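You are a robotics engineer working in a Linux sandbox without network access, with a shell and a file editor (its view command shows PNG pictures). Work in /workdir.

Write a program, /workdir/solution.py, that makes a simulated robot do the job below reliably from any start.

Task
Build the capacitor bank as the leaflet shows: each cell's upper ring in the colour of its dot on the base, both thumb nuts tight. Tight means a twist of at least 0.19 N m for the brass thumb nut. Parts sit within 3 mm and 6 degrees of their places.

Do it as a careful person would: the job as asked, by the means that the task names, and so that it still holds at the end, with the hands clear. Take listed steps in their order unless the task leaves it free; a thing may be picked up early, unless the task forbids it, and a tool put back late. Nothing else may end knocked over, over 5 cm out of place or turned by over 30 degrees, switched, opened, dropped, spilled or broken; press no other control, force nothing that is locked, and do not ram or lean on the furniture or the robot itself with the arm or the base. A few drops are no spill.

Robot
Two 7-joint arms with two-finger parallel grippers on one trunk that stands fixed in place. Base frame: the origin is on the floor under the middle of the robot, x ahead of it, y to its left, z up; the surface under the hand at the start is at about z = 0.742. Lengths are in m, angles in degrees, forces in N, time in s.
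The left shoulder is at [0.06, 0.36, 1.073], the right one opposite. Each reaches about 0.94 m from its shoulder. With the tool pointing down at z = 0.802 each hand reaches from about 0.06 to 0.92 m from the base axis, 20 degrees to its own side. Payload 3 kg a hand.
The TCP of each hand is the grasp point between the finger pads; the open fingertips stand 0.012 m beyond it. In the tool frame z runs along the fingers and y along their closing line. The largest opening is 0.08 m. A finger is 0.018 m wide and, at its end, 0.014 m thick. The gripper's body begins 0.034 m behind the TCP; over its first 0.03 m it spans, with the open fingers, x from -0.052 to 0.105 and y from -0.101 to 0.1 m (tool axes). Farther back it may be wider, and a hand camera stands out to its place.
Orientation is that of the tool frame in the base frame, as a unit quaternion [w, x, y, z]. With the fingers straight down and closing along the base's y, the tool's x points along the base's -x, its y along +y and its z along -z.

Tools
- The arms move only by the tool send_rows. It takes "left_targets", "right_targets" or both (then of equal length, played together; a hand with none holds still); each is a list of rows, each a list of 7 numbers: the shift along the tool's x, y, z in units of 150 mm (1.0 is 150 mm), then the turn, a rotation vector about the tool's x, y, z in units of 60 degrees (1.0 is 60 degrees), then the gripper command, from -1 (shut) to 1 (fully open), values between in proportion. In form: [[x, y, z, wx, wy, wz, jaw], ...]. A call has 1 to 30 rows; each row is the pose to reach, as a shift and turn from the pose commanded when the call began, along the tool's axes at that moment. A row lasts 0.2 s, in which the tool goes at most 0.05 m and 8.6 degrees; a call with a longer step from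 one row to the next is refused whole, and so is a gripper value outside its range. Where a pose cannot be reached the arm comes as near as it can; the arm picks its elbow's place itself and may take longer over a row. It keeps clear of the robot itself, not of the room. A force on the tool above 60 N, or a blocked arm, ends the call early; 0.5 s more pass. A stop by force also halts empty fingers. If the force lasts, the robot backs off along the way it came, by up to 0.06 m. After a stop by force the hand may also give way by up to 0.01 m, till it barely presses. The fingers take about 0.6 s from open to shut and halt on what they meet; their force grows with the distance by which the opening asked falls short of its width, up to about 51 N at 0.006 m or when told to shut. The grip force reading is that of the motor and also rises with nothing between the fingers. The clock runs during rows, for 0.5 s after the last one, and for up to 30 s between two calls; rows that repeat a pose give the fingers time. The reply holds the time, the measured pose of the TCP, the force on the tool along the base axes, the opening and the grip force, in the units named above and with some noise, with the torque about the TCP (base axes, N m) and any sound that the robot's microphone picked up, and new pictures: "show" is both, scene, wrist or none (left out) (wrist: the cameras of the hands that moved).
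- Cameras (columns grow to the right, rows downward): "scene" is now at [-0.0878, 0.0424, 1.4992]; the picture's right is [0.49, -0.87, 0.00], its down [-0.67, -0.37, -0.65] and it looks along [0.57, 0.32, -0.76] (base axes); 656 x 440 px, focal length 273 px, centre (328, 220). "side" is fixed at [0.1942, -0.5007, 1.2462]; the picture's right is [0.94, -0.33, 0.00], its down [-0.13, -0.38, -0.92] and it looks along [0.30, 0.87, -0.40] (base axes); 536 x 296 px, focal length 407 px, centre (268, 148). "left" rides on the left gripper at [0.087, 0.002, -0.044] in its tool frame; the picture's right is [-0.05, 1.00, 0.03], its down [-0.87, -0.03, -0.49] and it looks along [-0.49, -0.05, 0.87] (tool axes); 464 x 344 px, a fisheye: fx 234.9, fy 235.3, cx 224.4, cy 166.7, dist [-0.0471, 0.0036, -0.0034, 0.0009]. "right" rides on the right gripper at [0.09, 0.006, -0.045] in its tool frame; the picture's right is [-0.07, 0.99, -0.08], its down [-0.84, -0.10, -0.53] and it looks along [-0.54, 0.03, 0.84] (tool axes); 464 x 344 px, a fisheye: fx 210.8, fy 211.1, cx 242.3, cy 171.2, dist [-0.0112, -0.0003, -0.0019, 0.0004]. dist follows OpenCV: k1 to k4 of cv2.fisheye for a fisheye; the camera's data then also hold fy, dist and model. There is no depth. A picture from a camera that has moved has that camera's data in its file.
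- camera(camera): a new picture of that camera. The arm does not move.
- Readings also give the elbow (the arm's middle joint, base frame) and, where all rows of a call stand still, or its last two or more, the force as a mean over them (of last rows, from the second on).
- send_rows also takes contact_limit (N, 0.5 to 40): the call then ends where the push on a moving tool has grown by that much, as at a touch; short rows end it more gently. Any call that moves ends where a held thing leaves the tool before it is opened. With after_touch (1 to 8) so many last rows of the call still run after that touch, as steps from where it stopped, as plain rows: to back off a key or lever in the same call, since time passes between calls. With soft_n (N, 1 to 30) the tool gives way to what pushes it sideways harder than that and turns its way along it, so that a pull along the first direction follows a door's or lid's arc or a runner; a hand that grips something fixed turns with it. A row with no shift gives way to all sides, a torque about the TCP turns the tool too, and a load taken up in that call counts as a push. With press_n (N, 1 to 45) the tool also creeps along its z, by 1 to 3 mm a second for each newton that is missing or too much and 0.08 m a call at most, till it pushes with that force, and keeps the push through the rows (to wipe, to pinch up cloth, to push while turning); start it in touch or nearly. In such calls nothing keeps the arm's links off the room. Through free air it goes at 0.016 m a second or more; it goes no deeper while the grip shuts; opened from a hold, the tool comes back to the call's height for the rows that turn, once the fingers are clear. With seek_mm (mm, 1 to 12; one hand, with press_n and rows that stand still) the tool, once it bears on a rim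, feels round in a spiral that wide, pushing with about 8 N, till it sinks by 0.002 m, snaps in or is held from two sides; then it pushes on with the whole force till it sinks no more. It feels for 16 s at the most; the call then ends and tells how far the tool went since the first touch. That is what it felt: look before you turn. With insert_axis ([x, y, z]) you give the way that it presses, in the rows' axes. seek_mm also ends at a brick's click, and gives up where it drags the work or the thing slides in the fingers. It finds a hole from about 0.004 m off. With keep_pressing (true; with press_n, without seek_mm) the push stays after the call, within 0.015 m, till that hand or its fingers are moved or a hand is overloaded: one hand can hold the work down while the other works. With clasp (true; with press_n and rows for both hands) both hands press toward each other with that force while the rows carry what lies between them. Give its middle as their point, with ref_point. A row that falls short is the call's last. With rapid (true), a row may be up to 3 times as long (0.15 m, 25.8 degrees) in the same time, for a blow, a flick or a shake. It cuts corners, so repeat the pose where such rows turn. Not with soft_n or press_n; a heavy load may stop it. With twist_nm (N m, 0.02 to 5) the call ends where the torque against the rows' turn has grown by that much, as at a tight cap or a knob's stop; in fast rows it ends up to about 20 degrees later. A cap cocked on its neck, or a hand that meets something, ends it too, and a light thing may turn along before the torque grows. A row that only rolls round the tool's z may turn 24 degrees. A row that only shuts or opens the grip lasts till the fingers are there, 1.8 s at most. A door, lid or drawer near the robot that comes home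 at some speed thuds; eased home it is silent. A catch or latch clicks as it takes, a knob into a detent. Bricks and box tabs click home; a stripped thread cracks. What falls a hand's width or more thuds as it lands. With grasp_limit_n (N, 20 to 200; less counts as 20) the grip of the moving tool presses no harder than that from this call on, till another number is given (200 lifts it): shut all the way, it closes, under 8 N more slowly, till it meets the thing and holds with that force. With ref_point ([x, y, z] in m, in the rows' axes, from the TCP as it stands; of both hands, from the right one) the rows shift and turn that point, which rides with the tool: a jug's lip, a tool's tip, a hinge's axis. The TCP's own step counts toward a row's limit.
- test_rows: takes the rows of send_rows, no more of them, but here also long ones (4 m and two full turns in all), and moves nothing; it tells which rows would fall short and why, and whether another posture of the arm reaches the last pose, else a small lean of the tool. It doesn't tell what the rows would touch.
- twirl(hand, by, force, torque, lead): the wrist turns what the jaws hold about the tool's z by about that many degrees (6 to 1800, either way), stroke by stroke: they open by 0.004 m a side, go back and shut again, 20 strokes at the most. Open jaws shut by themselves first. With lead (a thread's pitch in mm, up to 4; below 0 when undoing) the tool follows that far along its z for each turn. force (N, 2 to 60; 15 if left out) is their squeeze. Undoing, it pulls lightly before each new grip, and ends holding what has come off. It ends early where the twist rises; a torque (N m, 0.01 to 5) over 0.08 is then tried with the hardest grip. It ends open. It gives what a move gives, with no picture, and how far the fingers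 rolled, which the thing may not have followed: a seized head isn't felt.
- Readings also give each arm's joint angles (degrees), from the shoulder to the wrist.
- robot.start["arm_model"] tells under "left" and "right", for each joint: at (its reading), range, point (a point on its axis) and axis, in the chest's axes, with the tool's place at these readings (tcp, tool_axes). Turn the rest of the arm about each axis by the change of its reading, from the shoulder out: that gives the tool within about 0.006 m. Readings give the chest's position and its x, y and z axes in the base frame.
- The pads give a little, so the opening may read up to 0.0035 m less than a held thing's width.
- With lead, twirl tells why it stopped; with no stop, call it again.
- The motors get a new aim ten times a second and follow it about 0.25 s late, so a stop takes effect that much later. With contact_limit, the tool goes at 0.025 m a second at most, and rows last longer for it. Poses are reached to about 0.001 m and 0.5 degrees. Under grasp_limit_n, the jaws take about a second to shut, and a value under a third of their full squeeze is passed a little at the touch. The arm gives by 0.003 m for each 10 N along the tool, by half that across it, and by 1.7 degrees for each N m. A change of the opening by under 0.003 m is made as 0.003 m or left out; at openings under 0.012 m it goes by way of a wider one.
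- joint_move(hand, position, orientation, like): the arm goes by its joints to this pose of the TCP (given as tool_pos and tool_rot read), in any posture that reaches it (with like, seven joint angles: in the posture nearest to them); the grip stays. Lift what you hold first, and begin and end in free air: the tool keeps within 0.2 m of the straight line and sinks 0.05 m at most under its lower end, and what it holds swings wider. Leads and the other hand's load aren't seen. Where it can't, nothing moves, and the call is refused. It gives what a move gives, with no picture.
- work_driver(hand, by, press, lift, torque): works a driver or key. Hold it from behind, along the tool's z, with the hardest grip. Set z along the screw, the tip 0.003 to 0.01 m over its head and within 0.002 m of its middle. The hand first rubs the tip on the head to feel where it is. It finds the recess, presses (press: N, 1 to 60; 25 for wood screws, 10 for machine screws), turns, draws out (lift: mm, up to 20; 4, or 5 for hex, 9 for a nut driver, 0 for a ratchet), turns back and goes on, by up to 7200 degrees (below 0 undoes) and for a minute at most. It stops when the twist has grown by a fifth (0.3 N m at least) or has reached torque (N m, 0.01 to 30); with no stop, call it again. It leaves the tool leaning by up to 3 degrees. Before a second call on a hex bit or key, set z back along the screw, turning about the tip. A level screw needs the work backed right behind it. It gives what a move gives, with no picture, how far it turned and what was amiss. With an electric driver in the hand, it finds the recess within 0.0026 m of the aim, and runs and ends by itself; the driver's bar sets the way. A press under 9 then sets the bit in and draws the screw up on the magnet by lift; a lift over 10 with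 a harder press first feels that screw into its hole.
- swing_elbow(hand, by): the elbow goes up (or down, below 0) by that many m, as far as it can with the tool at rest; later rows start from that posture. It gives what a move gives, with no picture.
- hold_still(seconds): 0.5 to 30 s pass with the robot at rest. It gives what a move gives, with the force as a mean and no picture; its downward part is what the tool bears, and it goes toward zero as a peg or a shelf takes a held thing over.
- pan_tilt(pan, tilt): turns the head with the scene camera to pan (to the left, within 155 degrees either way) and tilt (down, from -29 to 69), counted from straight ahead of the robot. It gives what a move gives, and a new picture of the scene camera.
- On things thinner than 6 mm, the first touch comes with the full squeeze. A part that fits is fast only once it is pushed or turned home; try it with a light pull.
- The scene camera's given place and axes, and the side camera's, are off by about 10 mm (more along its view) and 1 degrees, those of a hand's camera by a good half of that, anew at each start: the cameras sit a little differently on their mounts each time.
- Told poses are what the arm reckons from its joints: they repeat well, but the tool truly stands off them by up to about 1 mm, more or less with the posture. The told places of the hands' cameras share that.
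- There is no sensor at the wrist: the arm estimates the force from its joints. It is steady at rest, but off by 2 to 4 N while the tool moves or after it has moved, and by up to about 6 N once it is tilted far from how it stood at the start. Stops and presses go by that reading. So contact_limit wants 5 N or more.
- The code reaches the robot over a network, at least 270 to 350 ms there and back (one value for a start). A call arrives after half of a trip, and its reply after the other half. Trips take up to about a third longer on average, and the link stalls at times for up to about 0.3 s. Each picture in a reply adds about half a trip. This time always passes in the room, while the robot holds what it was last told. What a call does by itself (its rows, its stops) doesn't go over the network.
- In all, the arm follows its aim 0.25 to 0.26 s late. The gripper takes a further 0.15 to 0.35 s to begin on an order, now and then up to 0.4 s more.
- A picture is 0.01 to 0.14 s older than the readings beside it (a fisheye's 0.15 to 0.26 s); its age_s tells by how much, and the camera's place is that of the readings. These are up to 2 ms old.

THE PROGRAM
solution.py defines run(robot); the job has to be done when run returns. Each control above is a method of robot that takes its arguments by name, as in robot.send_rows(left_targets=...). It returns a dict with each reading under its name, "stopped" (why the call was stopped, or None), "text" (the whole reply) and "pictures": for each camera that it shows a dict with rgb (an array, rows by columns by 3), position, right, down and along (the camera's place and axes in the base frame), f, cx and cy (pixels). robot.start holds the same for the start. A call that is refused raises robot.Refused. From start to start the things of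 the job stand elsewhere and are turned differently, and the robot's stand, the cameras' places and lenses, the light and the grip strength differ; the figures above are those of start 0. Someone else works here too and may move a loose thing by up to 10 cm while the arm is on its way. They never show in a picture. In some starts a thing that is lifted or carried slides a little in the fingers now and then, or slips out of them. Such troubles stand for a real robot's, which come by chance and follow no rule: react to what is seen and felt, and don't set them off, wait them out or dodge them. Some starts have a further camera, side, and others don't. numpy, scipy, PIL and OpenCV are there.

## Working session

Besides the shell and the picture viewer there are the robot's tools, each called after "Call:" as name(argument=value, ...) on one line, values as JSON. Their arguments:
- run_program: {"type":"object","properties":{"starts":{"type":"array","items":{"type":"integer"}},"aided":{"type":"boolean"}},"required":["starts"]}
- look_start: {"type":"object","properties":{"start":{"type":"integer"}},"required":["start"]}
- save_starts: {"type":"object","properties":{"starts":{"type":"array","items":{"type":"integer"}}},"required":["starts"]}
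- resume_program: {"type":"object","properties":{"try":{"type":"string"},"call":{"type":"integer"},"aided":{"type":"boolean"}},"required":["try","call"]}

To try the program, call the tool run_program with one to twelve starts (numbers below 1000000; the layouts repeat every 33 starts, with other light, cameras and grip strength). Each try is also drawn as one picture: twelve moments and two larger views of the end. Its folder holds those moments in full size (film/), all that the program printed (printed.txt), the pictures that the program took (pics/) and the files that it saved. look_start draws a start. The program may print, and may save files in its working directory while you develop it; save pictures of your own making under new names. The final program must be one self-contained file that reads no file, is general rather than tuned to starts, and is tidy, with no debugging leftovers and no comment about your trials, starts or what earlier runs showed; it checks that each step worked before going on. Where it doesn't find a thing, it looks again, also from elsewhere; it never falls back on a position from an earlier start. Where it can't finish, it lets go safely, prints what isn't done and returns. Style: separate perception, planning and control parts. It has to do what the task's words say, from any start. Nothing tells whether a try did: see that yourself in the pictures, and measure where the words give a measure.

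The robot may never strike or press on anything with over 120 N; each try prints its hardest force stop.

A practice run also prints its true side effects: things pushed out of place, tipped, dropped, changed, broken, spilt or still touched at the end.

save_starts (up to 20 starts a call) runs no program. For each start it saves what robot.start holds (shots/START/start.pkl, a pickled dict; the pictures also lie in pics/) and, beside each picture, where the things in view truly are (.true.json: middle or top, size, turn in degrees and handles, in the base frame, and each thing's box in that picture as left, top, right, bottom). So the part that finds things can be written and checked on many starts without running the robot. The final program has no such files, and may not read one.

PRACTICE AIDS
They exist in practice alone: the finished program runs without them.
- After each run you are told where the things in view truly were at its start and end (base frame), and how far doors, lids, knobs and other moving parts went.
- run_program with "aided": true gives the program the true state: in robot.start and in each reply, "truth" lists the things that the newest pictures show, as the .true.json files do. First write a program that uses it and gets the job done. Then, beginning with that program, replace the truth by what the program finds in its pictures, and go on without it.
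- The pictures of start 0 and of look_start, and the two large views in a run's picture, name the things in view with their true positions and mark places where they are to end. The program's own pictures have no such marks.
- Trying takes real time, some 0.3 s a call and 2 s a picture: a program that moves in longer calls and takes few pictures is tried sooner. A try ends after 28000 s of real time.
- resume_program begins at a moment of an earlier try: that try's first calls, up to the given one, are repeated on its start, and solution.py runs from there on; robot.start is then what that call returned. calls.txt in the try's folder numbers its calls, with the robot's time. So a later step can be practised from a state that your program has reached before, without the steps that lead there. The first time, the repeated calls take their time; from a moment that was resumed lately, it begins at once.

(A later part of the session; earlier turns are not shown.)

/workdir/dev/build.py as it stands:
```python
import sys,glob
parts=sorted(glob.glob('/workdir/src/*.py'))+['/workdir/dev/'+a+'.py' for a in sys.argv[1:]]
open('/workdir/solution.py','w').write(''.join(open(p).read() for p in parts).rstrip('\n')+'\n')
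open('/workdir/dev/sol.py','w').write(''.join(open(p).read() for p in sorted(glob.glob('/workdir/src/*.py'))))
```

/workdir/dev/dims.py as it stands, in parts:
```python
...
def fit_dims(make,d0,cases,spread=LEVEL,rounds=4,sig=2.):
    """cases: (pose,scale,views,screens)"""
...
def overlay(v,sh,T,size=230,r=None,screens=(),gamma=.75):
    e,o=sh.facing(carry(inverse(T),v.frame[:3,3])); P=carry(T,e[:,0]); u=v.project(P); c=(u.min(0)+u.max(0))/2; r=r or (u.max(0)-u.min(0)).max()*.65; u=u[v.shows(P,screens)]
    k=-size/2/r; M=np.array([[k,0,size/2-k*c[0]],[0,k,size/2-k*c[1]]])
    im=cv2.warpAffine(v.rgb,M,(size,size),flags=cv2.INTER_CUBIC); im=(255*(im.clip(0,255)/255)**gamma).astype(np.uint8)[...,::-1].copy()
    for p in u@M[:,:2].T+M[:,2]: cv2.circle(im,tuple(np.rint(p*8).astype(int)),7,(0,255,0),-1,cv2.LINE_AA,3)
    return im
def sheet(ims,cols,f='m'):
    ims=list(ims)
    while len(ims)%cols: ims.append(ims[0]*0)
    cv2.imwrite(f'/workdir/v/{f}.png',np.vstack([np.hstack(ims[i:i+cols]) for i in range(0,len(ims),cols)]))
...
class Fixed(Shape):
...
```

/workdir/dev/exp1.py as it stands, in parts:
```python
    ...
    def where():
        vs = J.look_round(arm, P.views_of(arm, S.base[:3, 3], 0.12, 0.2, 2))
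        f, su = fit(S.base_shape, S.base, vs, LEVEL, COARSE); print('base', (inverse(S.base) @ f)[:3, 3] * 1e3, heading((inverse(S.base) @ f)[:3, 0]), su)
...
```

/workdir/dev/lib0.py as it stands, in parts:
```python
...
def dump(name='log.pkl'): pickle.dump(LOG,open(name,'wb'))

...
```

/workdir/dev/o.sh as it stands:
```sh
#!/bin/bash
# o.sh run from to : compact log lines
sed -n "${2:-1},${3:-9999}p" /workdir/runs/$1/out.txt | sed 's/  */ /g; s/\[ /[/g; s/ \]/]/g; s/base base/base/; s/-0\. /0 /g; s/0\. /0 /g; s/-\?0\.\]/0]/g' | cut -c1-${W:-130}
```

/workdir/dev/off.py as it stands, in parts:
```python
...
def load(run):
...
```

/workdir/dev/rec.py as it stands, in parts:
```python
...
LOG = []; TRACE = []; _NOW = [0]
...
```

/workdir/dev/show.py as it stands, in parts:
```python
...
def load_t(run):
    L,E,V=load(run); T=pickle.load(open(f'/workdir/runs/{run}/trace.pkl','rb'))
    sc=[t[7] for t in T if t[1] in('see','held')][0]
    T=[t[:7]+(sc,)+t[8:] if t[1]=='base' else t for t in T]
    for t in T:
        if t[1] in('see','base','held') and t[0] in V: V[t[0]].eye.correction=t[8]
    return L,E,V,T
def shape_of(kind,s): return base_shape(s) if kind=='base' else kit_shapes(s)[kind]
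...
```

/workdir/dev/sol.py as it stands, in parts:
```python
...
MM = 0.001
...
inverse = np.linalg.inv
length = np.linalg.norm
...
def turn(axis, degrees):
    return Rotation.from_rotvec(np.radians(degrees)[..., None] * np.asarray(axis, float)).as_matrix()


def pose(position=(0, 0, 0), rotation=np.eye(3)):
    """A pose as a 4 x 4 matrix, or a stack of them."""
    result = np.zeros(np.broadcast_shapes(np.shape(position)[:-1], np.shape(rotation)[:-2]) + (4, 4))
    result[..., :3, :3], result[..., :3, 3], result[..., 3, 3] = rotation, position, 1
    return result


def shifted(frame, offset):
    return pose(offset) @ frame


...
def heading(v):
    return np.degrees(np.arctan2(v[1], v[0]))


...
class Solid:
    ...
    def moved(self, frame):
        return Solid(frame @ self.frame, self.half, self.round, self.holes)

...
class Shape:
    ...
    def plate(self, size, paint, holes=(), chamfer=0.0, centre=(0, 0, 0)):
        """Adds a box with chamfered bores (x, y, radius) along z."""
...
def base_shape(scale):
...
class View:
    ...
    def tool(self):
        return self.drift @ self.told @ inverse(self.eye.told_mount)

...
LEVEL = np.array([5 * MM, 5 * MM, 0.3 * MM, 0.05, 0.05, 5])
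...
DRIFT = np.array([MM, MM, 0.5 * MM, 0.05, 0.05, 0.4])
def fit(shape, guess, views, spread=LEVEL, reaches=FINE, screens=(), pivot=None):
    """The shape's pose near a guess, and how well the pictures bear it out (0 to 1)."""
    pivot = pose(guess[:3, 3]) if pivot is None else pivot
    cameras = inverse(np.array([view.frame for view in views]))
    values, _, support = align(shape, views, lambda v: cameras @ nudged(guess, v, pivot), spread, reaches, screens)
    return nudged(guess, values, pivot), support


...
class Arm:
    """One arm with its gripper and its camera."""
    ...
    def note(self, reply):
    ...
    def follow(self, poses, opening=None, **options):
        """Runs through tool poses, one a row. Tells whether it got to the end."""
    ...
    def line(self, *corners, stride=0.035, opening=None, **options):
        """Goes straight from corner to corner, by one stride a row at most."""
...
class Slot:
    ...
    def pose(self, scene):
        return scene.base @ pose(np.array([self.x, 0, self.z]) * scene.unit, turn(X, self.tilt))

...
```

```bash
cd /workdir/dev && cat > plot.py <<'E'
import numpy as np, cv2
def scatter(sets,lim,size=500,title=''):
    im=np.full((size,size,3),255,np.uint8); (x0,x1),(y0,y1)=lim
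    f=lambda x,y:(int((x-x0)/(x1-x0)*size),int((y1-y)/(y1-y0)*size))
    for g in range(int(np.ceil(x0)),int(x1)+1): cv2.line(im,f(g,y0),f(g,y1),(220,220,220) if g else (120,120,120))
    for g in range(int(np.ceil(y0)),int(y1)+1): cv2.line(im,f(x0,g),f(x1,g),(220,220,220) if g else (120,120,120))
    for X,Y,c in sets:
        for x,y in zip(X,Y): cv2.circle(im,f(x,y),3,c,-1,cv2.LINE_AA)
    cv2.putText(im,title,(5,18),0,.6,(0,0,0),1); return im
E
python3 - <<'E'
from plot import *
r=np.load('peck.npy'); r=r[(r[:,9]>.7)]; ok=r[:,5]<1.2
e=r[:,5]-np.where(ok,0,3.9); x=r[:,3]-1.3*e; k=abs(e)<2
ims=[scatter([(r[~ok,3],r[~ok,5],(0,0,255)),(r[ok,3],r[ok,5],(0,160,0))],((-5,5),(-3,7)),title='x z')]
ims+=[scatter([(x[~ok&k],r[~ok&k,4],(0,0,255)),(x[ok&k],r[ok&k,4],(0,160,0))],((-4,4),(-4,4)),title='x y')]
c=k&(abs(x)<.8)
ims+=[scatter([(r[~ok&c,6]*5,r[~ok&c,4],(0,0,255)),(r[ok&c,6]*5,r[ok&c,4],(0,160,0))],((-4,4),(-4,4)),title='5yaw y')]
cv2.imwrite('../v/m.png',np.hstack(ims))
E
```

```text
(no output)
```

View /workdir/v/m.png

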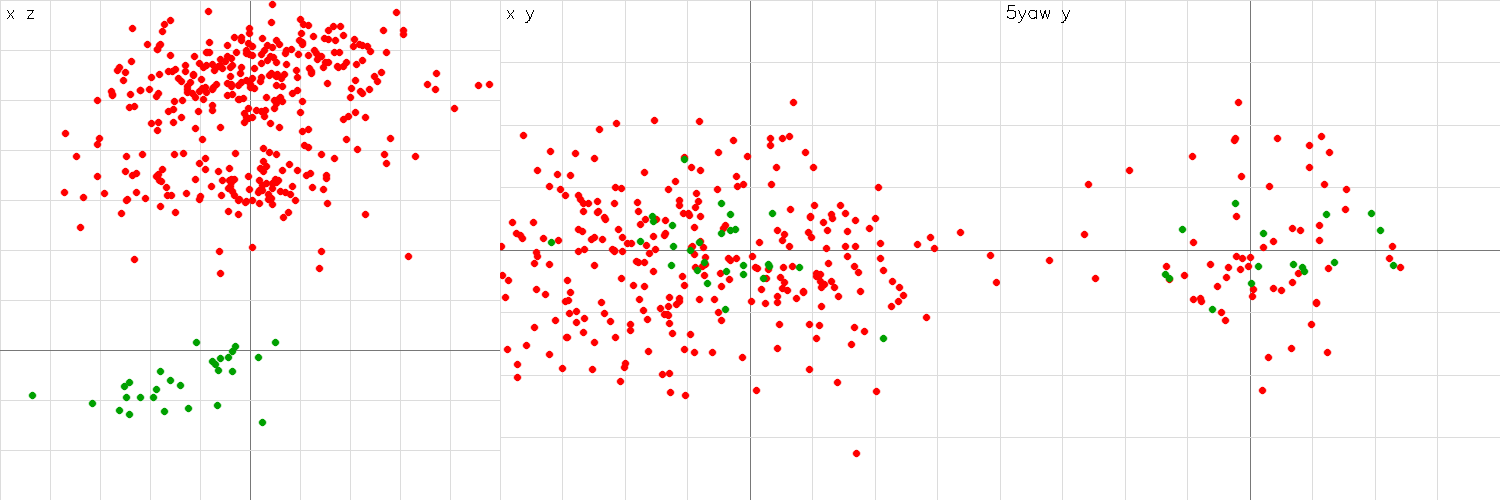

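```bash
cd /workdir && sed -n '1,3p;90,98p' runs/013_start12/calls.txt | cut -c1-200; python3 - <<'E'
import pickle
L=pickle.load(open('runs/013_start12/log.pkl','rb'))
for i in (93,94): print(L[i][0],{k:(v if k[-7:]!='targets' else len(v)) for k,v in L[i][1].items()},L[i][2]['clock'])
print(L[94][2]['text'][:1500])
E
```

```text
1 2.9 s joint_move
2 5.0 s joint_move
3 6.0 s send_rows
90 152.1 s camera
91 154.6 s send_rows
92 154.9 s camera
93 156.5 s send_rows
94 159.1 s send_rows
95 159.4 s camera
96 161.1 s send_rows
97 161.4 s camera
98 162.9 s send_rows
send_rows {'right_targets': 2} 156.5
send_rows {'right_targets': 9, 'contact_limit': 6} 159.1
clock: 159.1
left_tool_pos: [0.3716, 0.2878, 1.3729]
left_tool_rot: [0.0, -0.551, 0.835, -0.001]
left_force: [0.8, -0.5, -1.7]
left_moment: [0.11, -0.03, 0.03]
left_grip_width: 0.0801
left_grip_force: 0.1
left_joint angles: [12.1, -33.8, 0.5, 105.6, 0.4, 108.2, 79.5]
left_elbow: [-0.0451, 0.382, 1.381]
right_tool_pos: [0.6198, 0.0343, 0.7758]
right_tool_rot: [0.003, -0.655, 0.756, 0.0]
right_force: [1.2, 0.0, 0.8]
right_moment: [0.12, 0.25, -0.02]
right_grip_width: 0.0196
right_grip_force: 67.0
right_joint angles: [34.7, 47.3, 0.5, 93.4, -0.4, 39.0, -46.5]
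right_elbow: [0.2971, -0.1952, 1.2268]
right joints allow a turn about the tool's z of: [190.0, -190.0]
chest position: [-0.0, 0.0002, 1.073]
chest axes: [[1.0, 0.0, 0.0], [0.0, 1.0, 0.0], [0.0, 0.0, 1.0]]
head pan, tilt: [-1.6, 49.3]
stopped in row 9 (right hand): the force on the tool changed by as much as was asked; the commanded pose now lies on the row's line, as far along as the tool got
```

```bash
cd /workdir/dev && cat > exp2.py <<'E'


def bare_arm(robot, side):
    arm = Arm.__new__(Arm); arm.robot, arm.side = robot, side; arm.note(robot.start); arm.asked, arm.asked_opening = arm.tool, 0
    return arm
def run(robot):
    arm = bare_arm(robot, 'right'); home = arm.tool; last = [None]
    send = robot.send_rows
    def spy(**k):
        last[0] = send(**k); return last[0]
    robot.send_rows = spy
    def rep(tag): print(tag, last[0]['clock'], (inverse(home) @ arm.tool)[:3, 3] * 1e3, arm.force, last[0]['text'].split('head pan')[1].split('\n', 1)[-1][:400])
    for x, y, n, mm in ((0, 0, 8, 3), (2, 0, 8, 4), (-3, 1.5, 8, 4), (0, -2, 5, 4), (1.5, 1.5, 3, 4), (-1, 3, 8, 6), (0, 8, 8, 3)):
        t = home @ pose([x * MM, y * MM, 0]); arm.asked = arm.tool
        arm.line(shifted(arm.tool, (t - arm.tool)[2, 3] * Z), t, stride=5 * MM); rep(f'start {x} {y} {n} {mm}')
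        arm.follow([arm.asked] * 5, press_n=n, seek_mm=mm); rep('  seek'); robot.camera(camera='right')
E
python3 build.py exp2 rec
```

```text
(no output)
```

Call:
resume_program(try="013_start12", call=93, aided=true)

```text
start 12: the program ran to its end; ended at 260 s after 21 calls; force stops 0; side effects: bank link4 is still touched; picture: runs/014_start12/film.png
truly, at the start (base frame, m): blue cell middle [0.812, 0.265, 0.761], turned -63.0 degrees; blue cell middle [0.526, 0.304, 0.788], turned -160.0 degrees; blue cell middle [0.606, 0.371, 0.788], turned -110.0 degrees; blue cell middle [0.714, 0.064, 0.761], turned 152.0 degrees; blue cell middle [0.801, 0.34, 0.761], turned -99.0 degrees; blue cell middle [0.674, 0.292, 0.788], turned 35.0 degrees; copper link middle [0.415, -0.212, 0.761], turned 72.0 degrees; copper link middle [0.467, -0.22, 0.761], turned 53.0 degrees; copper link middle [0.514, -0.226, 0.761], turned 72.0 degrees; copper link middle [0.572, -0.232, 0.761], turned -126.0 degrees; copper link middle [0.621, -0.241, 0.761], turned -126.0 degrees; cell frame middle [0.516, 0.016, 0.748], turned -100.0 degrees; clamp bar middle [0.439, 0.039, 0.748], turned -96.0 degrees; red terminal post middle [0.535, -0.325, 0.755], turned 136.0 degrees; black terminal post middle [0.685, -0.074, 0.755], turned -112.0 degrees; brass thumb nut middle [0.696, -0.149, 0.75], turned 106.0 degrees
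truly, at the end (base frame, m): blue cell middle [0.812, 0.265, 0.761], turned -63.0 degrees; blue cell middle [0.526, 0.304, 0.788], turned -160.0 degrees; blue cell middle [0.606, 0.371, 0.788], turned -110.0 degrees; blue cell middle [0.714, 0.064, 0.761], turned 152.0 degrees; blue cell middle [0.801, 0.34, 0.761], turned -99.0 degrees; blue cell middle [0.674, 0.292, 0.788], turned 35.0 degrees; copper link middle [0.415, -0.212, 0.761], turned 72.0 degrees; copper link middle [0.467, -0.22, 0.761], turned 53.0 degrees; copper link middle [0.514, -0.226, 0.761], turned 72.0 degrees; copper link middle [0.572, -0.232, 0.761], turned -126.0 degrees; copper link middle [0.613, 0.035, 0.763], turned -99.0 degrees; cell frame middle [0.516, 0.016, 0.748], turned -100.0 degrees; clamp bar middle [0.439, 0.039, 0.748], turned -96.0 degrees; red terminal post middle [0.535, -0.325, 0.755], turned 136.0 degrees; black terminal post middle [0.685, -0.074, 0.755], turned -112.0 degrees; brass thumb nut middle [0.696, -0.149, 0.75], turned 106.0 degrees
  seek 259.5 [1.58 7.55 6.5 ] [-0.4 -0.4  9.4] , tilt: [-1.6, 49.3]
cpu 0.6
```

```bash
cd /workdir && W=400 dev/o.sh 014_start12 | sed 's/, tilt.*//'; python3 - <<'E'
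import pickle
L=pickle.load(open('runs/014_start12/log.pkl','rb'))
for i in (2,20): print(L[i][2]['text'][-500:]); print([k for k in L[i][2]])
E
```

```text
start 0 0 8 3 157.9 [0.08 -0.11 0] [1.9 0.5 -0.2] 
 [2] send_rows STOP stopped in row 5 (right hand): it sank and bears again, or is held from two sides; the commanded pose is now the measured one
 [2] KEY the right tool went since the first touch: [-0.0014, -0.0017, -0.0039]
 seek 167.3 [1.24 0.93 8.1] [1.1 0.8 -0.4] stopped in row 5 (right hand): it sank and bears again, or is held from two sides; the commanded pose is now the measured one
start 2 0 8 4 169.4 [2.08 -0.3 0.2] [0.4 0.5 -1.3] 
 [5] send_rows STOP stopped in row 5 (right hand): it sank and bears again, or is held from two sides; the commanded pose is now the measured one
 [5] KEY the right tool went since the first touch: [-0.0027, -0.0006, -0.0043]
 seek 176.8 [2.04 1.53 8.5] [1.8 -0.7 0.9] stopped in row 5 (right hand): it sank and bears again, or is held from two sides; the commanded pose is now the measured one
start -3 1.5 8 4 179.1 [-2.9 1.63 -0.1] [1. -0.9 0.1] 
 [8] send_rows STOP stopped in row 5 (right hand): it sank and bears again, or is held from two sides; the commanded pose is now the measured one
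 [8] KEY the right tool went since the first touch: [-0.0048, -0.0065, -0.0035]
 seek 194.2 [3.27 4.48 8.2] [1.1 -0.5 1.2] stopped in row 5 (right hand): it sank and bears again, or is held from two sides; the commanded pose is now the measured one
start 0 -2 5 4 196.4 [0.55 -1.8 0.5] [-0.5 -0.1 -0.1] 
 [11] KEY the right tool went since the first touch: [-0.0012, -0.0012, -0.0002]
 seek 214.2 [1.36 -1.1 3.9] [2.5 -1.4 5.] 
start 1.5 1.5 3 4 216.1 [1.77 1.77 2.5] [2.4 -1.3 0.5] 
 [14] send_rows STOP stopped in row 5 (right hand): it sank and bears again, or is held from two sides; the commanded pose is now the measured one
 [14] KEY the right tool went since the first touch: [-0.0021, -0.0017, -0.0042]
 seek 226.1 [3.75 3.61 8.] [1.2 0.8 1.1] stopped in row 5 (right hand): it sank and bears again, or is held from two sides; the commanded pose is now the measured one
start -1 3 8 6 228.2 [-1.26 2.5 0] [0.1 -0.7 0.9] 
 [17] send_rows STOP stopped in row 5 (right hand): it sank and bears again, or is held from two sides; the commanded pose is now the measured one
 [17] KEY the right tool went since the first touch: [-0.0037, -0.0057, -0.0045]
 seek 239.7 [4.61 4.7 8.7] [0.4 0.2 1.4] stopped in row 5 (right hand): it sank and bears again, or is held from two sides; the commanded pose is now the measured one
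start 0 8 8 3 241.9 [-0.77 8.09 -0.7] [0.7 -0.9 0.5] 
 [20] KEY the right tool went since the first touch: [-0.0003, -0.0028, -0.0025]
 seek 259.5 [1.58 7.55 6.5] [-0.4 -0.4 9.4] 
cpu 0.6
right_joint angles: [34.7, 47.6, 0.6, 93.3, -1.2, 39.1, -46.0]
right_elbow: [0.297, -0.1952, 1.2249]
right joints allow a turn about the tool's z of: [190.0, -190.0]
the right tool went since the first touch: [-0.0014, -0.0017, -0.0039]
chest position: [-0.0, 0.0002, 1.073]
chest axes: [[1.0, 0.0, 0.0], [0.0, 1.0, -0.0001], [0.0, 0.0001, 1.0]]
head pan, tilt: [-1.6, 49.3]
stopped in row 5 (right hand): it sank and bears again, or is held from two sides; the commanded pose is now the measured one
['stopped', 'text', 'clock', 'left_tool_pos', 'left_tool_rot', 'left_force', 'left_mean force', 'left_moment', 'left_grip_width', 'left_grip_force', 'left_joint angles', 'left_elbow', 'right_tool_pos', 'right_tool_rot', 'right_force', 'right_mean force', 'right_moment', 'right_grip_width', 'right_grip_force', 'right_joint angles', 'right_elbow', "right joints allow a turn about the tool's z of", 'the right tool went since the first touch', 'chest position', 'chest axes', 'head pan, tilt', 'stopped in row 5 (right hand)', 'truth', 'pictures']
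ht_mean force: [1.88, 0.03, 7.69]
right_moment: [0.46, 0.27, -0.07]
right_grip_width: 0.0196
right_grip_force: 66.8
right_joint angles: [31.2, 46.6, 4.6, 95.6, -4.1, 37.2, -43.5]
right_elbow: [0.301, -0.2061, 1.2311]
right joints allow a turn about the tool's z of: [190.0, -190.0]
the right tool went since the first touch: [-0.0003, -0.0028, -0.0025]
chest position: [-0.0002, 0.0003, 1.073]
chest axes: [[1.0, 0.0, 0.0002], [0.0, 1.0, -0.0001], [-0.0002, 0.0001, 1.0]]
head pan, tilt: [-1.6, 49.3]
['stopped', 'text', 'clock', 'left_tool_pos', 'left_tool_rot', 'left_force', 'left_mean force', 'left_moment', 'left_grip_width', 'left_grip_force', 'left_joint angles', 'left_elbow', 'right_tool_pos', 'right_tool_rot', 'right_force', 'right_mean force', 'right_moment', 'right_grip_width', 'right_grip_force', 'right_joint angles', 'right_elbow', "right joints allow a turn about the tool's z of", 'the right tool went since the first touch', 'chest position', 'chest axes', 'head pan, tilt', 'truth', 'pictures']
```

```bash
cd /workdir/dev && export OMP_NUM_THREADS=1 OPENBLAS_NUM_THREADS=1
cat > linkfit.py <<'E'
from show import *
r=np.load('peck.npy'); r=r[(r[:,9]>.7)&(r[:,5]<.6)&(r[:,5]>-1.5)&(abs(r[:,3])<3.3)&(abs(r[:,4])<1)]
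cases=[]
for st in np.unique(r[:,0]).astype(int):
    L,E,V,T=load_t(f'013_start{st}'); base=None
    for t in T:
        if t[1]=='base' and t[6]>.5: base=t[4]
        if t[1]=='held' and t[0] in r[r[:,0]==st,1]:
            v=V[t[0]]; s=t[7]; sh=shape_of('link',s); scr=[x.moved(t[4]) for x in sh.solids]; B=base_shape(s)
            b,su=fit(B,base,[v],DRIFT*[1,1,4,4,4,1],(4,3,2,2),scr,pose(v.tool[:3,3]))
            loc=inverse(b)@t[4]; e=loc[2,3]-3*s*MM; f=b@pose([*loc[:2,3],3*s*MM],turn(Z,heading(loc[:3,0]))); f=shifted(f,-1.3*e*v.tool[:3,0])
            cases.append((f,s,[v],[x.moved(b) for x in B.solids],b))
pickle.dump(cases,open('linkcases.pkl','wb'))
E
python3 linkfit.py; cat > linkfit2.py <<'E'
from show import *
cases=pickle.load(open('linkcases.pkl','rb')); print(len(cases))
def mk(d,s): return Fixed(s,1.2).plate(d[:3],'copper',[(-d[3],0,d[4]),(d[3],0,d[4])],d[5])
d,cs=fit_dims(mk,[67.8,19.8,5.8,21,4.3,.8],[c[:4] for c in cases],LEVEL*[1,1,.1,1,1,1],6)
sheet([overlay(c[2][0],mk(d,c[1]),c[0],500,None,c[3]) for c in cs[::4][:6]],3)
E
python3 linkfit2.py
```

```text
25
[67.29 19.59  6.26 21.05  4.91  0.5 ] +- [0.14 0.04 0.08 0.04 0.02 0.03] support [0.33 0.68 0.76 0.82]
```

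View /workdir/v/m.png

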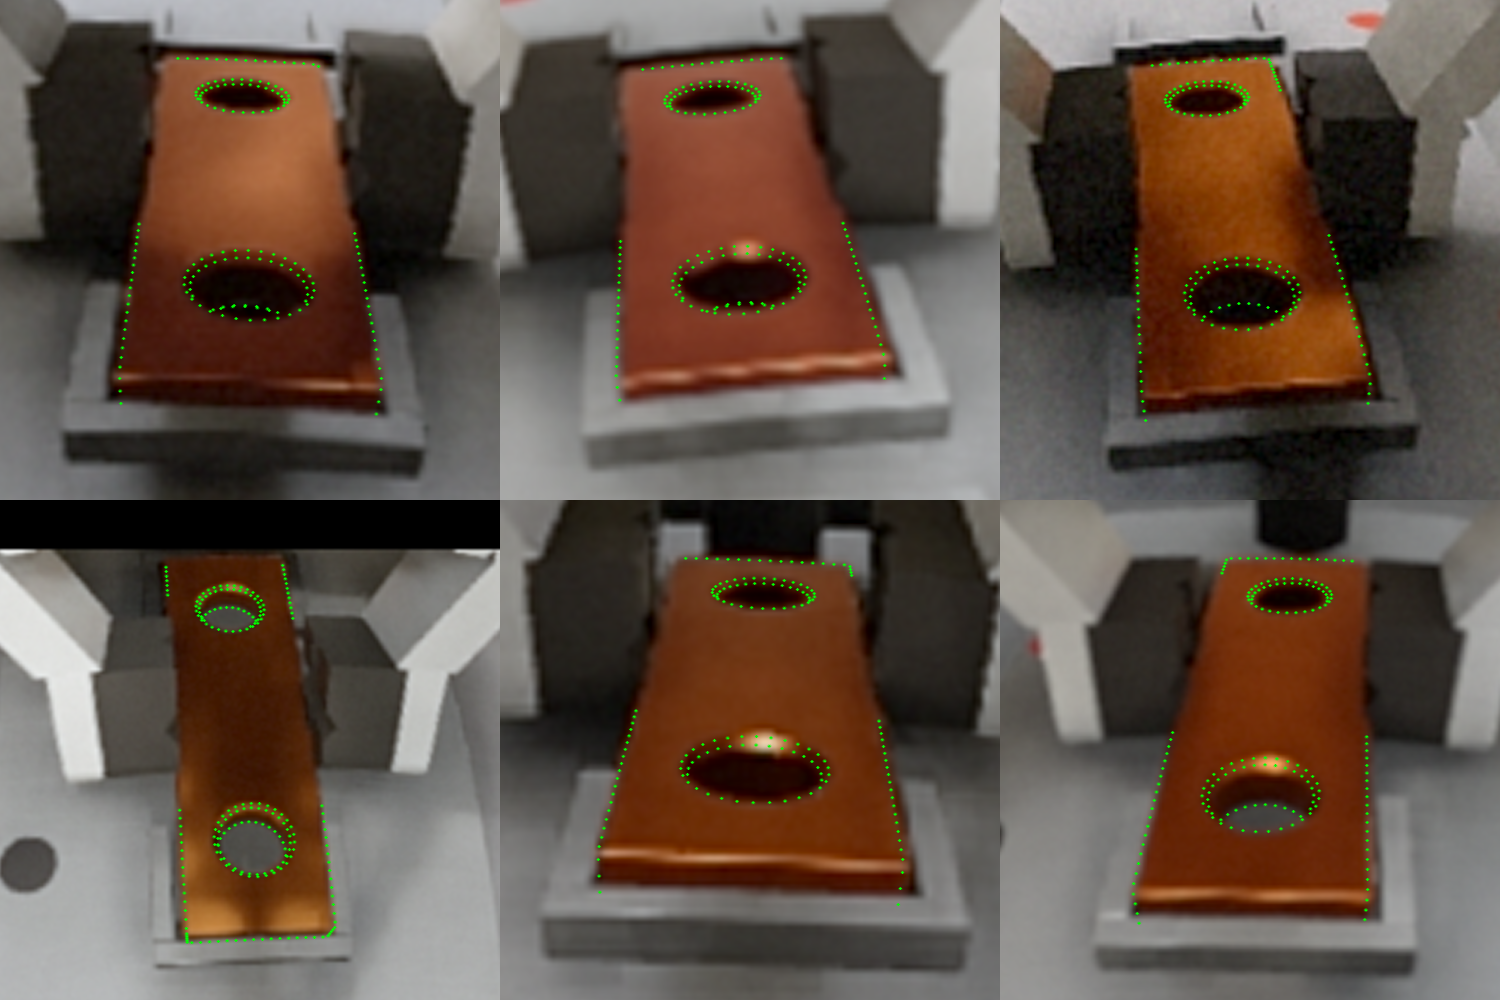

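```bash
cd /workdir/dev && export OMP_NUM_THREADS=1 OPENBLAS_NUM_THREADS=1 && cat > linkfit3.py <<'E'
from show import *
r=np.load('peck.npy'); r=r[(r[:,9]>.7)&(r[:,5]<.6)&(r[:,5]>-1.5)&(abs(r[:,3])<3.3)&(abs(r[:,4])<1)]
cases=[]
for st in np.unique(r[:,0]).astype(int):
    L,E,V,T=load_t(f'013_start{st}'); base=None; prev=None
    for t in T:
        if t[1]=='base' and t[6]>.5: base=t[4]
        if t[1]=='held' and t[0] in r[r[:,0]==st,1]:
            v=V[t[0]]; s=t[7]; sh=shape_of('link',s); scr=[x.moved(t[4]) for x in sh.solids]; B=base_shape(s)
            b,su=fit(B,base,[v],DRIFT*[1,1,4,4,4,1],(4,3,2,2),scr,pose(v.tool[:3,3]))
            cases.append((st,s,V[prev[0]],prev[4],v,b))
        if t[1]=='held': prev=t
pickle.dump(cases,open('linkcases3.pkl','wb'))
E
python3 linkfit3.py; cat > linkfit4.py <<'E'
from show import *
cases=pickle.load(open('linkcases3.pkl','rb'))
def mk(d,s,mode):
    sh=Fixed(s,2).plate(d[:3],'copper',[(-21,0,d[3]),(21,0,d[3])],d[4]); P=sh.edges[:,0]/sh.unit
    rr=length(np.c_[abs(P[:,0])-21,P[:,1]],axis=1)
    if mode>=1: sh.marked[rr<d[3]+.01]=False
    if mode>=2: sh.marked[:]=False
    return sh
def mk2(d,s,mode): return mk([d[0],d[1],d[2],d[3],d[4]],s,mode)
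for d,mode in (([68,20,6,4.3,1.2],0),([67.4,19.6,6,4.9,.5],0),([67.4,19.6,6,4.4,1],1),([67.4,19.6,6,4.4,1],2),([67.6,19.7,5.7,4.3,1],1),([67.6,19.7,5.7,4.3,1],2)):
    out=[]
    for st,s,pv,pf,v,b in cases:
        sh=mk(d,s,mode); f,su=fit(sh,pf,[pv],np.array([3*MM,.3*MM,3*MM,.3,6,.3]),(5,4,3,2,2),(),pv.tool)
        loc=inverse(b)@v.tool@inverse(pv.tool)@f; sg=np.sign(b[:3,0]@v.tool[:3,0]); x=loc[0,3]/MM; x-=np.rint(x/84/s)*84*s
        out.append((sg*x,sg*loc[1,3]/MM,loc[2,3]/MM-3*s,np.degrees(loc[2,0]*np.sign(loc[0,0])*sg),su))
    print(d,mode,np.median(out,0).round(2),np.std(out,0).round(2))
E
python3 linkfit4.py
```

```text
[68, 20, 6, 4.3, 1.2] 0 [-0.61 -0.09 -0.22 -0.03  0.75] [0.57 0.39 2.66 0.96 0.05]
[67.4, 19.6, 6, 4.9, 0.5] 0 [ 0.3  -0.07  0.48  0.27  0.79] [0.62 0.38 2.7  0.47 0.06]
[67.4, 19.6, 6, 4.4, 1] 1 [ 0.29 -0.11  0.52  0.27  0.88] [0.6  0.38 2.77 0.61 0.08]
[67.4, 19.6, 6, 4.4, 1] 2 [ 0.31 -0.07  0.48  0.27  0.88] [0.59 0.38 2.74 0.88 0.1 ]
[67.6, 19.7, 5.7, 4.3, 1] 1 [ 0.66 -0.09  0.57  0.25  0.88] [0.58 0.39 2.7  0.78 0.09]
[67.6, 19.7, 5.7, 4.3, 1] 2 [ 0.22 -0.06  0.46  0.15  0.88] [0.54 0.39 2.68 0.89 0.11]
```

```bash
cd /workdir && dev/o.sh 013_start12 149 230
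```

```text
left hand: frame to cell frame
 [344] t=572 cost 0.2 at [515.65 14.66 748.51] tilt 0/0 grip [0 0 8.83]
 [347] see frame d [0.7 -0.2 0.3] r [0 0 -0.1] sup 0.83 0.52
 grip 0.0515 0.051886219284604324 0.06588621928460432
 [353] held frame d [0.2 0.3 -0.1] r [-0.2 -0.3 0.1] sup 0.76 0.00
 [353] base d [-0.1 -0.7 -0.1] r [0 0 -0.1] sup 0.75 0.00
 [355] held frame d [0 0 0] r [-0.1 0 0] sup 0.78 0.00
 [355] base d [0.2 0.2 -0.1] r [0 0 0] sup 0.75 0.00
 trim [-0.08 -0.05 88.] [0.13 -0.17 -0.1]
 [361] held frame d [0 0 0] r [0 0 0] sup 0.79 0.00
 tool miss [-0.04 -0.14 73.76] [-0.3 0.9 -1.5] False in hand 0.1 -0.9 0.3
 [363] held frame d [0 0 0] r [0 0 0] sup 0.72 0.00
 tool miss [-0.3 -0.21 0.19] [-0.6 0.1 0.4] False in hand 0.4 0.5 0.2
 [371] base d [-0.4 0.5 -0.8] r [0 0 0] sup 0.76 0.00
 [371] base d [-0.5 0.1 0.2] r [0 0 0.1] sup 0.77 0.00
 [371] see frame d [0.1 0.1 1.4] r [0.3 1.6 0] sup 0.76 0.51
 cell frame [0.48 1.01 1.56] [0.46 -0.14 0.27]
left hand: cell to cell 5
 [371] t=620 cost 4.6 at [801.22 339.74 762.] tilt 25/65 grip [-1.81 0 27.83]
 [374] see cell d [0 -0.2 0.2] r [0 0 -0.3] sup 0.79 0.60
 grip 0.0348 0.036320353499223024 0.05032035349922302
 [380] held cell d [0.5 0.1 -0.6] r [0.2 0.5 -0.5] sup 0.83 0.00
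 [380] base d [0.1 0.1 -0.1] r [0 0 0] sup 0.75 0.00
 [382] held cell d [0 0 0] r [0.1 0 -0.2] sup 0.85 0.00
 [382] base d [-0.8 0.7 0.3] r [0 -0.1 0.6] sup 0.62 0.00
 trim [0.55 -0.42 21.17] [0.25 -0.24 -0.02]
 [386] held cell d [0 0 0] r [0 0.2 0] sup 0.85 0.00
 tool miss [1.53 -2.34 17.27] [0 0.5 -2.1] True in hand 3.1 18.0 2.4
 [388] held cell d [-0.1 0 0] r [0 -0.2 0] sup 0.82 0.00
 [388] base d [-0.1 0 0.2] r [0 0 0] sup 0.66 0.00
 trim [0.09 0.11 20.32] [-0.13 -0.02 0.06]
 [391] held cell d [0.1 0 0.1] r [0 -0.3 0] sup 0.79 0.00
 tool miss [0.84 -1.18 5.04] [0.8 1.1 -2.] True in hand 1.8 5.3 1.3
 [393] held cell d [0 0 -0.1] r [0 0.3 0] sup 0.84 0.00
 [393] base d [0.6 -0.4 0.1] r [0 0 -0.3] sup 0.66 0.00
 trim [-0.02 0.55 20.26] [-0.26 0.16 0.22]
 [399] held cell d [0.1 0 0.1] r [0 -0.3 0] sup 0.68 0.00
 tool miss [0.07 0.22 0.04] [1.3 1.1 1.5] False in hand 0.8 0.1 0.6
 [407] base d [0.9 -0.2 -0.7] r [0 0 -0.4] sup 0.76 0.00
 [407] base d [0.3 -0.3 0.2] r [0 0 -0.3] sup 0.84 0.00
 [407] see cell d [-0.9 -1.2 1.5] r [-0.3 -1.1 0.9] sup 0.77 0.56
 cell 5 [0.52 0.79 0.69] [0.46 -0.25 0.57]
left hand: cell to cell 3
 [407] t=701 cost 6.8 at [812.27 263.83 762.] tilt 35/55 grip [-1.64 0 28.13]
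 [410] see cell d [0.1 -0.2 0.1] r [0 0 -0.1] sup 0.84 0.70
 grip 0.0374 0.036320353499223024 0.05032035349922302
 [417] held cell d [2.5 -0.3 -1.6] r [0.1 4.9 -0.1] sup 0.34 0.00
trouble: the cell has slipped
 [420] held cell d [2.3 -0.2 -1.3] r [0 4.7 0] sup 0.25 0.00
Traceback (most recent call last):
 File "solution.py", line 1859, in complete
 self.build_in(plan) if plan.slot else self.set_down(plan, plan.leave)
 ~~~~~~~~~~~~~^^^^^^
 File "solution.py", line 1807, in build_in
 self.insert(plan)
 ~~~~~~~~~~~^^^^^^
 File "solution.py", line 1767, in insert
 self.descend(arm, shifted(take_aim(), (entry + (10 if slot.kind == "cell" else 5) * MM) * Z))
 ~~~~~~~~^^
 File "solution.py", line 1760, in take_aim
 scene.see_bank([self.check_load(arm)])
 ~~~~~~~~~~~~~~~^^^^^
 File "solution.py", line 1750, in check_load
 raise Lost(f"the {arm.load.kind} has slipped")
<run_path>.Lost: the cell has slipped

During handling of the above exception, another exception occurred:

Traceback (most recent call last):
 File "solution.py", line 1926, in run
 try: _run(_Rec(robot))
 ~~~~^^^^^^^^^^^^^
 File "solution.py", line 1893, in run
 Job(robot).do()
 ~~~~~~~~~~~~~^^
 File "solution.py", line 1592, in do
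 self.complete(step)
 ~~~~~~~~~~~~~^^^^^^
 File "solution.py", line 1862, in complete
 self.recover(plan, trouble)
 ~~~~~~~~~~~~^^^^^^^^^^^^^^^
 File "solution.py", line 1871, in recover
```

```bash
cd /workdir/dev && export OMP_NUM_THREADS=1 OPENBLAS_NUM_THREADS=1 && grep -n -B7 -m1 "has slipped" ../runs/013_start26/out.txt | cut -c1-140; python3 show.py 013_start12 k=1.5 c=2 382 417; cp ../v/m.png ../v/m1.png
```

```text
255-   [394] KEY stops so far: 1, the hardest at 80 N
256-   [395] KEY stops so far: 1, the hardest at 80 N
257-   [396] KEY stops so far: 1, the hardest at 80 N
258-   grip 0.037 0.035005519837148134 0.04900551983714813
259-   [397] KEY stops so far: 1, the hardest at 80 N
260-   [398] KEY stops so far: 1, the hardest at 80 N
261-      [399] held cell d [-7.5 -0.2 10.2] r [  0. -13.   0.] sup 0.34 0.00
262:trouble: the cell has slipped
```

View /workdir/v/m1.png

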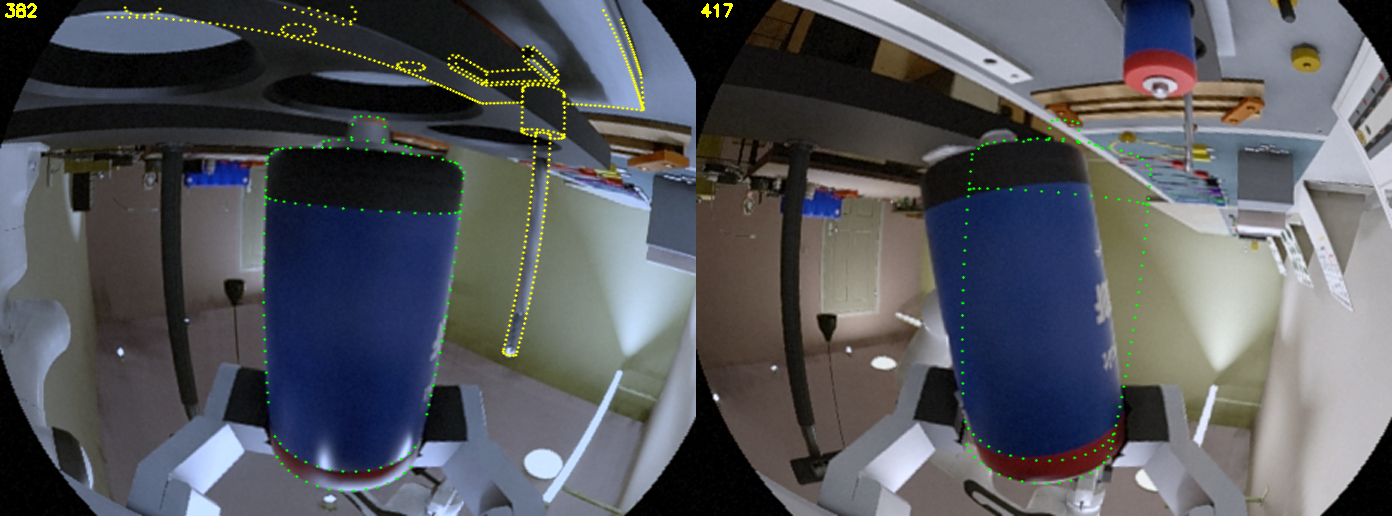

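```bash
cd /workdir && W=220 dev/o.sh 013_start26 222 250 | grep -v "KEY stops"; for s in 2 5; do grep -n -B6 -m1 "KEY stops" runs/013_start$s/out.txt | sed 's/  */ /g' | cut -c1-200; done
```

```text
 [370] held frame d [-0.1 0.4 0] r [0 0.2 0] sup 0.74 0.00
 [370] base d [0.5 0 0.1] r [0 0 0] sup 0.79 0.00
 [372] held frame d [0 0.1 0] r [0 0 0] sup 0.75 0.00
 [372] base d [-0.3 0.1 0.2] r [0 0 0] sup 0.71 0.00
 trim [-0.18 -0.36 84.7] [0.24 -0.27 -0.29]
 [378] held frame d [0 0 0] r [0.7 -0.1 -0.2] sup 0.68 0.00
 tool miss [-0.37 -0.26 70.62] [-0.4 0.3 0.9] False in hand 0.4 0.1 0.7
 [380] held frame d [0 0 0] r [-0.2 0.2 0.1] sup 0.64 0.00
 tool miss [-0.08 -0.56 0.66] [1.6 0.9 2.1] False in hand 0.5 0.7 0.3
 [388] base d [0 -0.5 -0.8] r [0 0 0] sup 0.70 0.00
 [388] base d [-0.2 0.6 -0.7] r [0 0 0] sup 0.72 0.00
 [388] see frame d [-1. -0.8 0.4] r [0.1 0.3 0.1] sup 0.75 0.50
 cell frame [1.11 0.86 0.13] [0.97 -0.53 0.51]
left hand: cell to cell 5
 [388] t=618 cost 5.5 at [290.44 435.96 756.45] tilt 46/45 grip [-4.95 0 4.95]
445- trim [0.13 0. 6.64] [0.11 0.47 0.09]
446- [968] held link d [-0. 0.1 -0.4] r [-0. 0.5 0. ] sup 0.55 0.00
447- tool miss [ 0.37 -0.47 6.08] [0.9 0.4 0.3] True in hand 0.4 6.7 0.7
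448- [970] held link d [ 3.7 -0. -7.9] r [ -0. -21.4 0. ] sup 0.52 0.00
449- [970] base base d [-0.3 0. 0.3] r [ 0. 0. -0.] sup 0.80 0.00
450- [974] send_rows STOP stopped in row 2 (right hand): the force on the tool passed its limit at 70 N (the readings are from after the stop); the commanded pose is now the measured one
451: [974] KEY stops so far: 1, the hardest at 70 N
435- trim [-0.71 -0.32 5.89] [ 0.05 -0.18 0.16]
436- [863] held link d [-1.8 0.1 2. ] r [ -0.2 -15.1 0.2] sup 0.65 0.00
437- tool miss [ 0.24 -0.65 4.63] [0.4 1.9 2.9] True in hand 0.5 10.7 15.2
438- [865] held link d [-6.9 0. 4.8] r [ 0. -15.7 -0. ] sup 0.69 0.00
439- [865] base base d [-0.1 0. -0.2] r [-0. -0. -0.] sup 0.83 0.00
440- [867] send_rows STOP stopped in row 3 (left hand): the force on the tool passed its limit at 87 N (the readings are from after the stop); the commanded pose is now the measured one
441: [867] KEY stops so far: 1, the hardest at 87 N
```

```bash
cd /workdir && sed -n 235,256p runs/013_start26/out.txt | grep -v "KEY stops" | cut -c1-200; grep -n -B8 -m1 "KEY stops" runs/013_start26/out.txt | sed 's/  */ /g' | cut -c1-200; cd dev; python3 show.py 013_start26 k=1.5 c=2 392 399 2>&1 | tail -1
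```

```text
      [380] held frame d [-0.  0.  0.] r [-0.2  0.2  0.1] sup 0.64 0.00
   tool miss [-0.08 -0.56  0.66] [1.6 0.9 2.1] False in hand 0.5 0.7 0.3
      [388] base base d [ 0.  -0.5 -0.8] r [-0.  0. -0.] sup 0.70 0.00
      [388] base base d [-0.2  0.6 -0.7] r [-0.  0.  0.] sup 0.72 0.00
      [388] see frame d [-1.  -0.8  0.4] r [0.1 0.3 0.1] sup 0.75 0.50
   cell frame [1.11 0.86 0.13] [ 0.97 -0.53  0.51]
left hand: cell to cell 5
   [388] t=618 cost 5.5 at [290.44 435.96 756.45] tilt 46/45 grip [-4.95  0.    4.95]
      [393] see cell d [-0.   1.4  0.1] r [-0.   0.   0.3] sup 0.86 0.67
129-left hand: link to a free spot
130- [287] t=434 cost 9.0 at [432.21 -19.76 756.28] tilt 0/0 grip [0. 0. 9.5]
131- [290] see link d [ 0.5 -1. -0.1] r [-0. -0. -0.1] sup 0.65 0.36
132- grip 0.067 0.06801072425503067 0.08201072425503067
133- [296] held link d [-0.7 0.5 0.6] r [-0.3 1.1 0.2] sup 0.82 0.00
134-right hand: link to lower link 1
135- [300] t=468 cost 4.1 at [536.29 72.2 741.95] tilt 20/20 grip [ 0. 0. 11.85]
136- [303] send_rows STOP stopped in row 6 (right hand): the force on the tool passed its limit at 80 N (the readings are from after the stop); the commanded pose is now the measured one
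137: [303] KEY stops so far: 1, the hardest at 80 N
KeyError: 392
```

```bash
cd /workdir/dev && export OMP_NUM_THREADS=1 OPENBLAS_NUM_THREADS=1 && sed -n 134,150p ../runs/013_start26/out.txt | grep -v "KEY stops" | cut -c1-150; python3 - <<'E'
from show import *
L,E,V,T=load_t('013_start26')
for i in range(301,306):
    n,kw,r=L[i]; print(i,n,{k:(len(v) if k.endswith('targets') else v) for k,v in kw.items() if k not in('like','orientation')},[r.get('right_'+k) for k in('tool_pos','force','joint angles','elbow')])
print(np.array(L[303][1]['right_targets'])[:,:3]*150)
p=[t for t in T if t[1]=='plan' and t[0]==300][0]; print(p[3]); print([t[4] for t in T if t[1]=='base' and t[0]<300][-1])
E
python3 show.py 013_start26 k=1.5 c=2 393 399
```

```text
right hand: link to lower link 1
   [300] t=468 cost 4.1 at [536.29  72.2  741.95] tilt 20/20 grip [ 0.    0.   11.85]
   [303] send_rows STOP stopped in row 6 (right hand): the force on the tool passed its limit at 80 N (the readings are from after the stop); the comm
trouble: the right hand did not get down: stopped in row 6 (right hand): the force on the tool passed its limit at 80 N (the readings are from after t
right hand: link to lower link 1
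   [316] t=496 cost 4.3 at [535.53  72.67 741.95] tilt 20/20 grip [ 0.    0.   11.85]
301 joint_move {'hand': 'left', 'position': [0.37915195627639686, 0.3846140040668754, 1.3729]} [[0.35, -0.4958, 1.3728], [0.3, 1.1, 2.6], [-25.4, -33.8, 0.2, 105.6, 0.1, 108.1, -0.2], [-0.0369, -0.3139, 1.382]]
302 joint_move {'hand': 'right', 'position': [0.5362927737877191, 0.07219802198223689, 0.8953195843828353]} [[0.5365, 0.072, 0.8952], [0.1, 1.0, 0.9], [53.7, 24.7, -11.3, 118.5, -17.7, 21.7, 50.4], [0.195, -0.2039, 1.326]]
303 send_rows {'right_targets': 6} [[0.5385, 0.0752, 0.8568], [1.5, 3.0, 2.3], [52.0, 29.6, -10.8, 120.1, -18.0, 10.0, 51.2], [0.212, -0.191, 1.308]]
304 send_rows {'right_targets': 7} [[0.5389, 0.0728, 0.8996], [1.3, 1.1, -0.7], [51.8, 24.1, -10.2, 120.7, -17.5, 15.7, 49.8], [0.1968, -0.21, 1.328]]
305 joint_move {'hand': 'right', 'position': [0.5589139982600614, 0.04049232394079527, 0.9744577964847209]} [[0.5589, 0.0397, 0.9744], [-0.4, 0.1, 1.5], [22.6, 23.6, 11.5, 102.5, 23.8, 59.4, 81.8], [0.2389, -0.2681, 1.33]]
[[ 0.0409  0.      0.1124]
 [ 7.0008  0.     19.2347]
 [13.9608  0.     38.357 ]
 [20.9207  0.     57.4793]
 [27.8807  0.     76.6015]
 [27.8807  0.     76.6015]]
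[[-0.9272 -0.1622  0.3375  0.5363]
 [-0.1524  0.9868  0.0555  0.0722]
 [-0.342  -0.     -0.9397  0.7538]
 [ 0.      0.      0.      1.    ]]
[[ 0.1625  0.9867 -0.0003  0.5208]
 [-0.9867  0.1625  0.0007  0.2614]
 [ 0.0007  0.0002  1.      0.7523]
 [ 0.      0.      0.      1.    ]]
```

View /workdir/v/m.png

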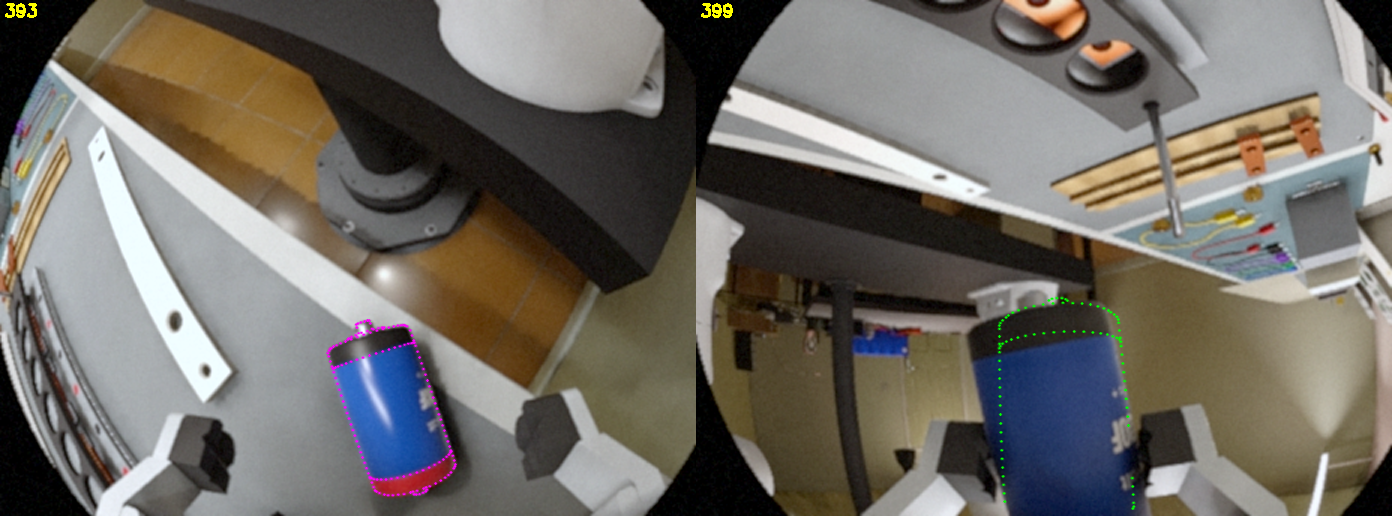

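```bash
cd /workdir && cat runs/013*/out.txt | grep -E "STOP|REFUSED|KEY|^trouble|left out" | sed -E 's/\[[0-9]+\]//; s/[0-9.]+/N/g; s/left|right/S/g' | cut -c1-170 | sort | uniq -c | sort -rn; for s in 1 2 5 8 9 10; do grep -n -B3 -m1 "blocked" runs/013_start$s/out.txt | sed 's/  */ /g' | cut -c1-140; done
```

```text
    279     KEY hardest press of base, trunk or arm so far: N N
    238     KEY stops so far: N, the hardest at N N
    183     KEY stops so far: N
     36 trouble: the lower link N does not go in
     28     KEY the S wrist leant on something, up to N N: 
     20     send_rows STOP stopped in row N (S hand): the arm was blocked (hand on something outside); the commanded pose is now the measured one
     16     KEY S hand out of reach, approached as far as the arm can: row N (row N: the arm is stretched; short by N m and N degrees)
     15 trouble: the link is not where it was
     11 trouble: the lower link N does not sit S
      6 trouble: the lower link N is not to be seen in its place
      6     send_rows STOP stopped in row N (S hand): the force on the tool passed its limit at N N (the readings are from after the stop); the commanded pose is now the measured
      2 trouble: the cell has slipped
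      1 trouble: the link has slipped
      1 trouble: the S hand did not get down: stopped in row N (S hand): the force on the tool passed its limit at N N (the readings are from after the stop); the commanded pose 
      1     send_rows STOP stopped in row N (S hand): the arm was blocked; the commanded pose is now the measured one
477- [890] KEY stops so far: 3, the hardest at 88 N
478- [891] held link d [ 1.6 -0. -1.3] r [ 0. -5.8 -0. ] sup 0.63 0.00
479- [891] base base d [-0.2 0.3 -0.2] r [ 0. -0. -0.3] sup 0.39 0.00
480: [892] send_rows STOP stopped in row 4 (left hand): the arm was blocked (hand on something outside); the commanded pose is now the measu
443- tool miss [0.67 0.6 6.13] [1.9 1.8 1.2] True in hand 3.2 9.0 18.3
444- [868] held link d [ 0.3 0. -0.1] r [ 0.1 -1.3 -0. ] sup 0.81 0.00
445- [868] base base d [ 0.1 0.2 -0.1] r [-0. 0.1 -0. ] sup 0.83 0.00
446: [869] send_rows STOP stopped in row 5 (left hand): the arm was blocked (hand on something outside); the commanded pose is now the measu
409- tool miss [ 0.3 -0.25 2.65] [0.1 1. 2.6] True in hand 3.0 10.0 18.0
410- [785] held link d [-7. -0.4 2.6] r [-0. -8. 0.2] sup 0.68 0.00
411- [785] base base d [ 0.1 -0.4 -0.1] r [ 0. -0. 0.] sup 0.63 0.00
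412: [786] send_rows STOP stopped in row 7 (left hand): the arm was blocked (hand on something outside); the commanded pose is now the measu
```

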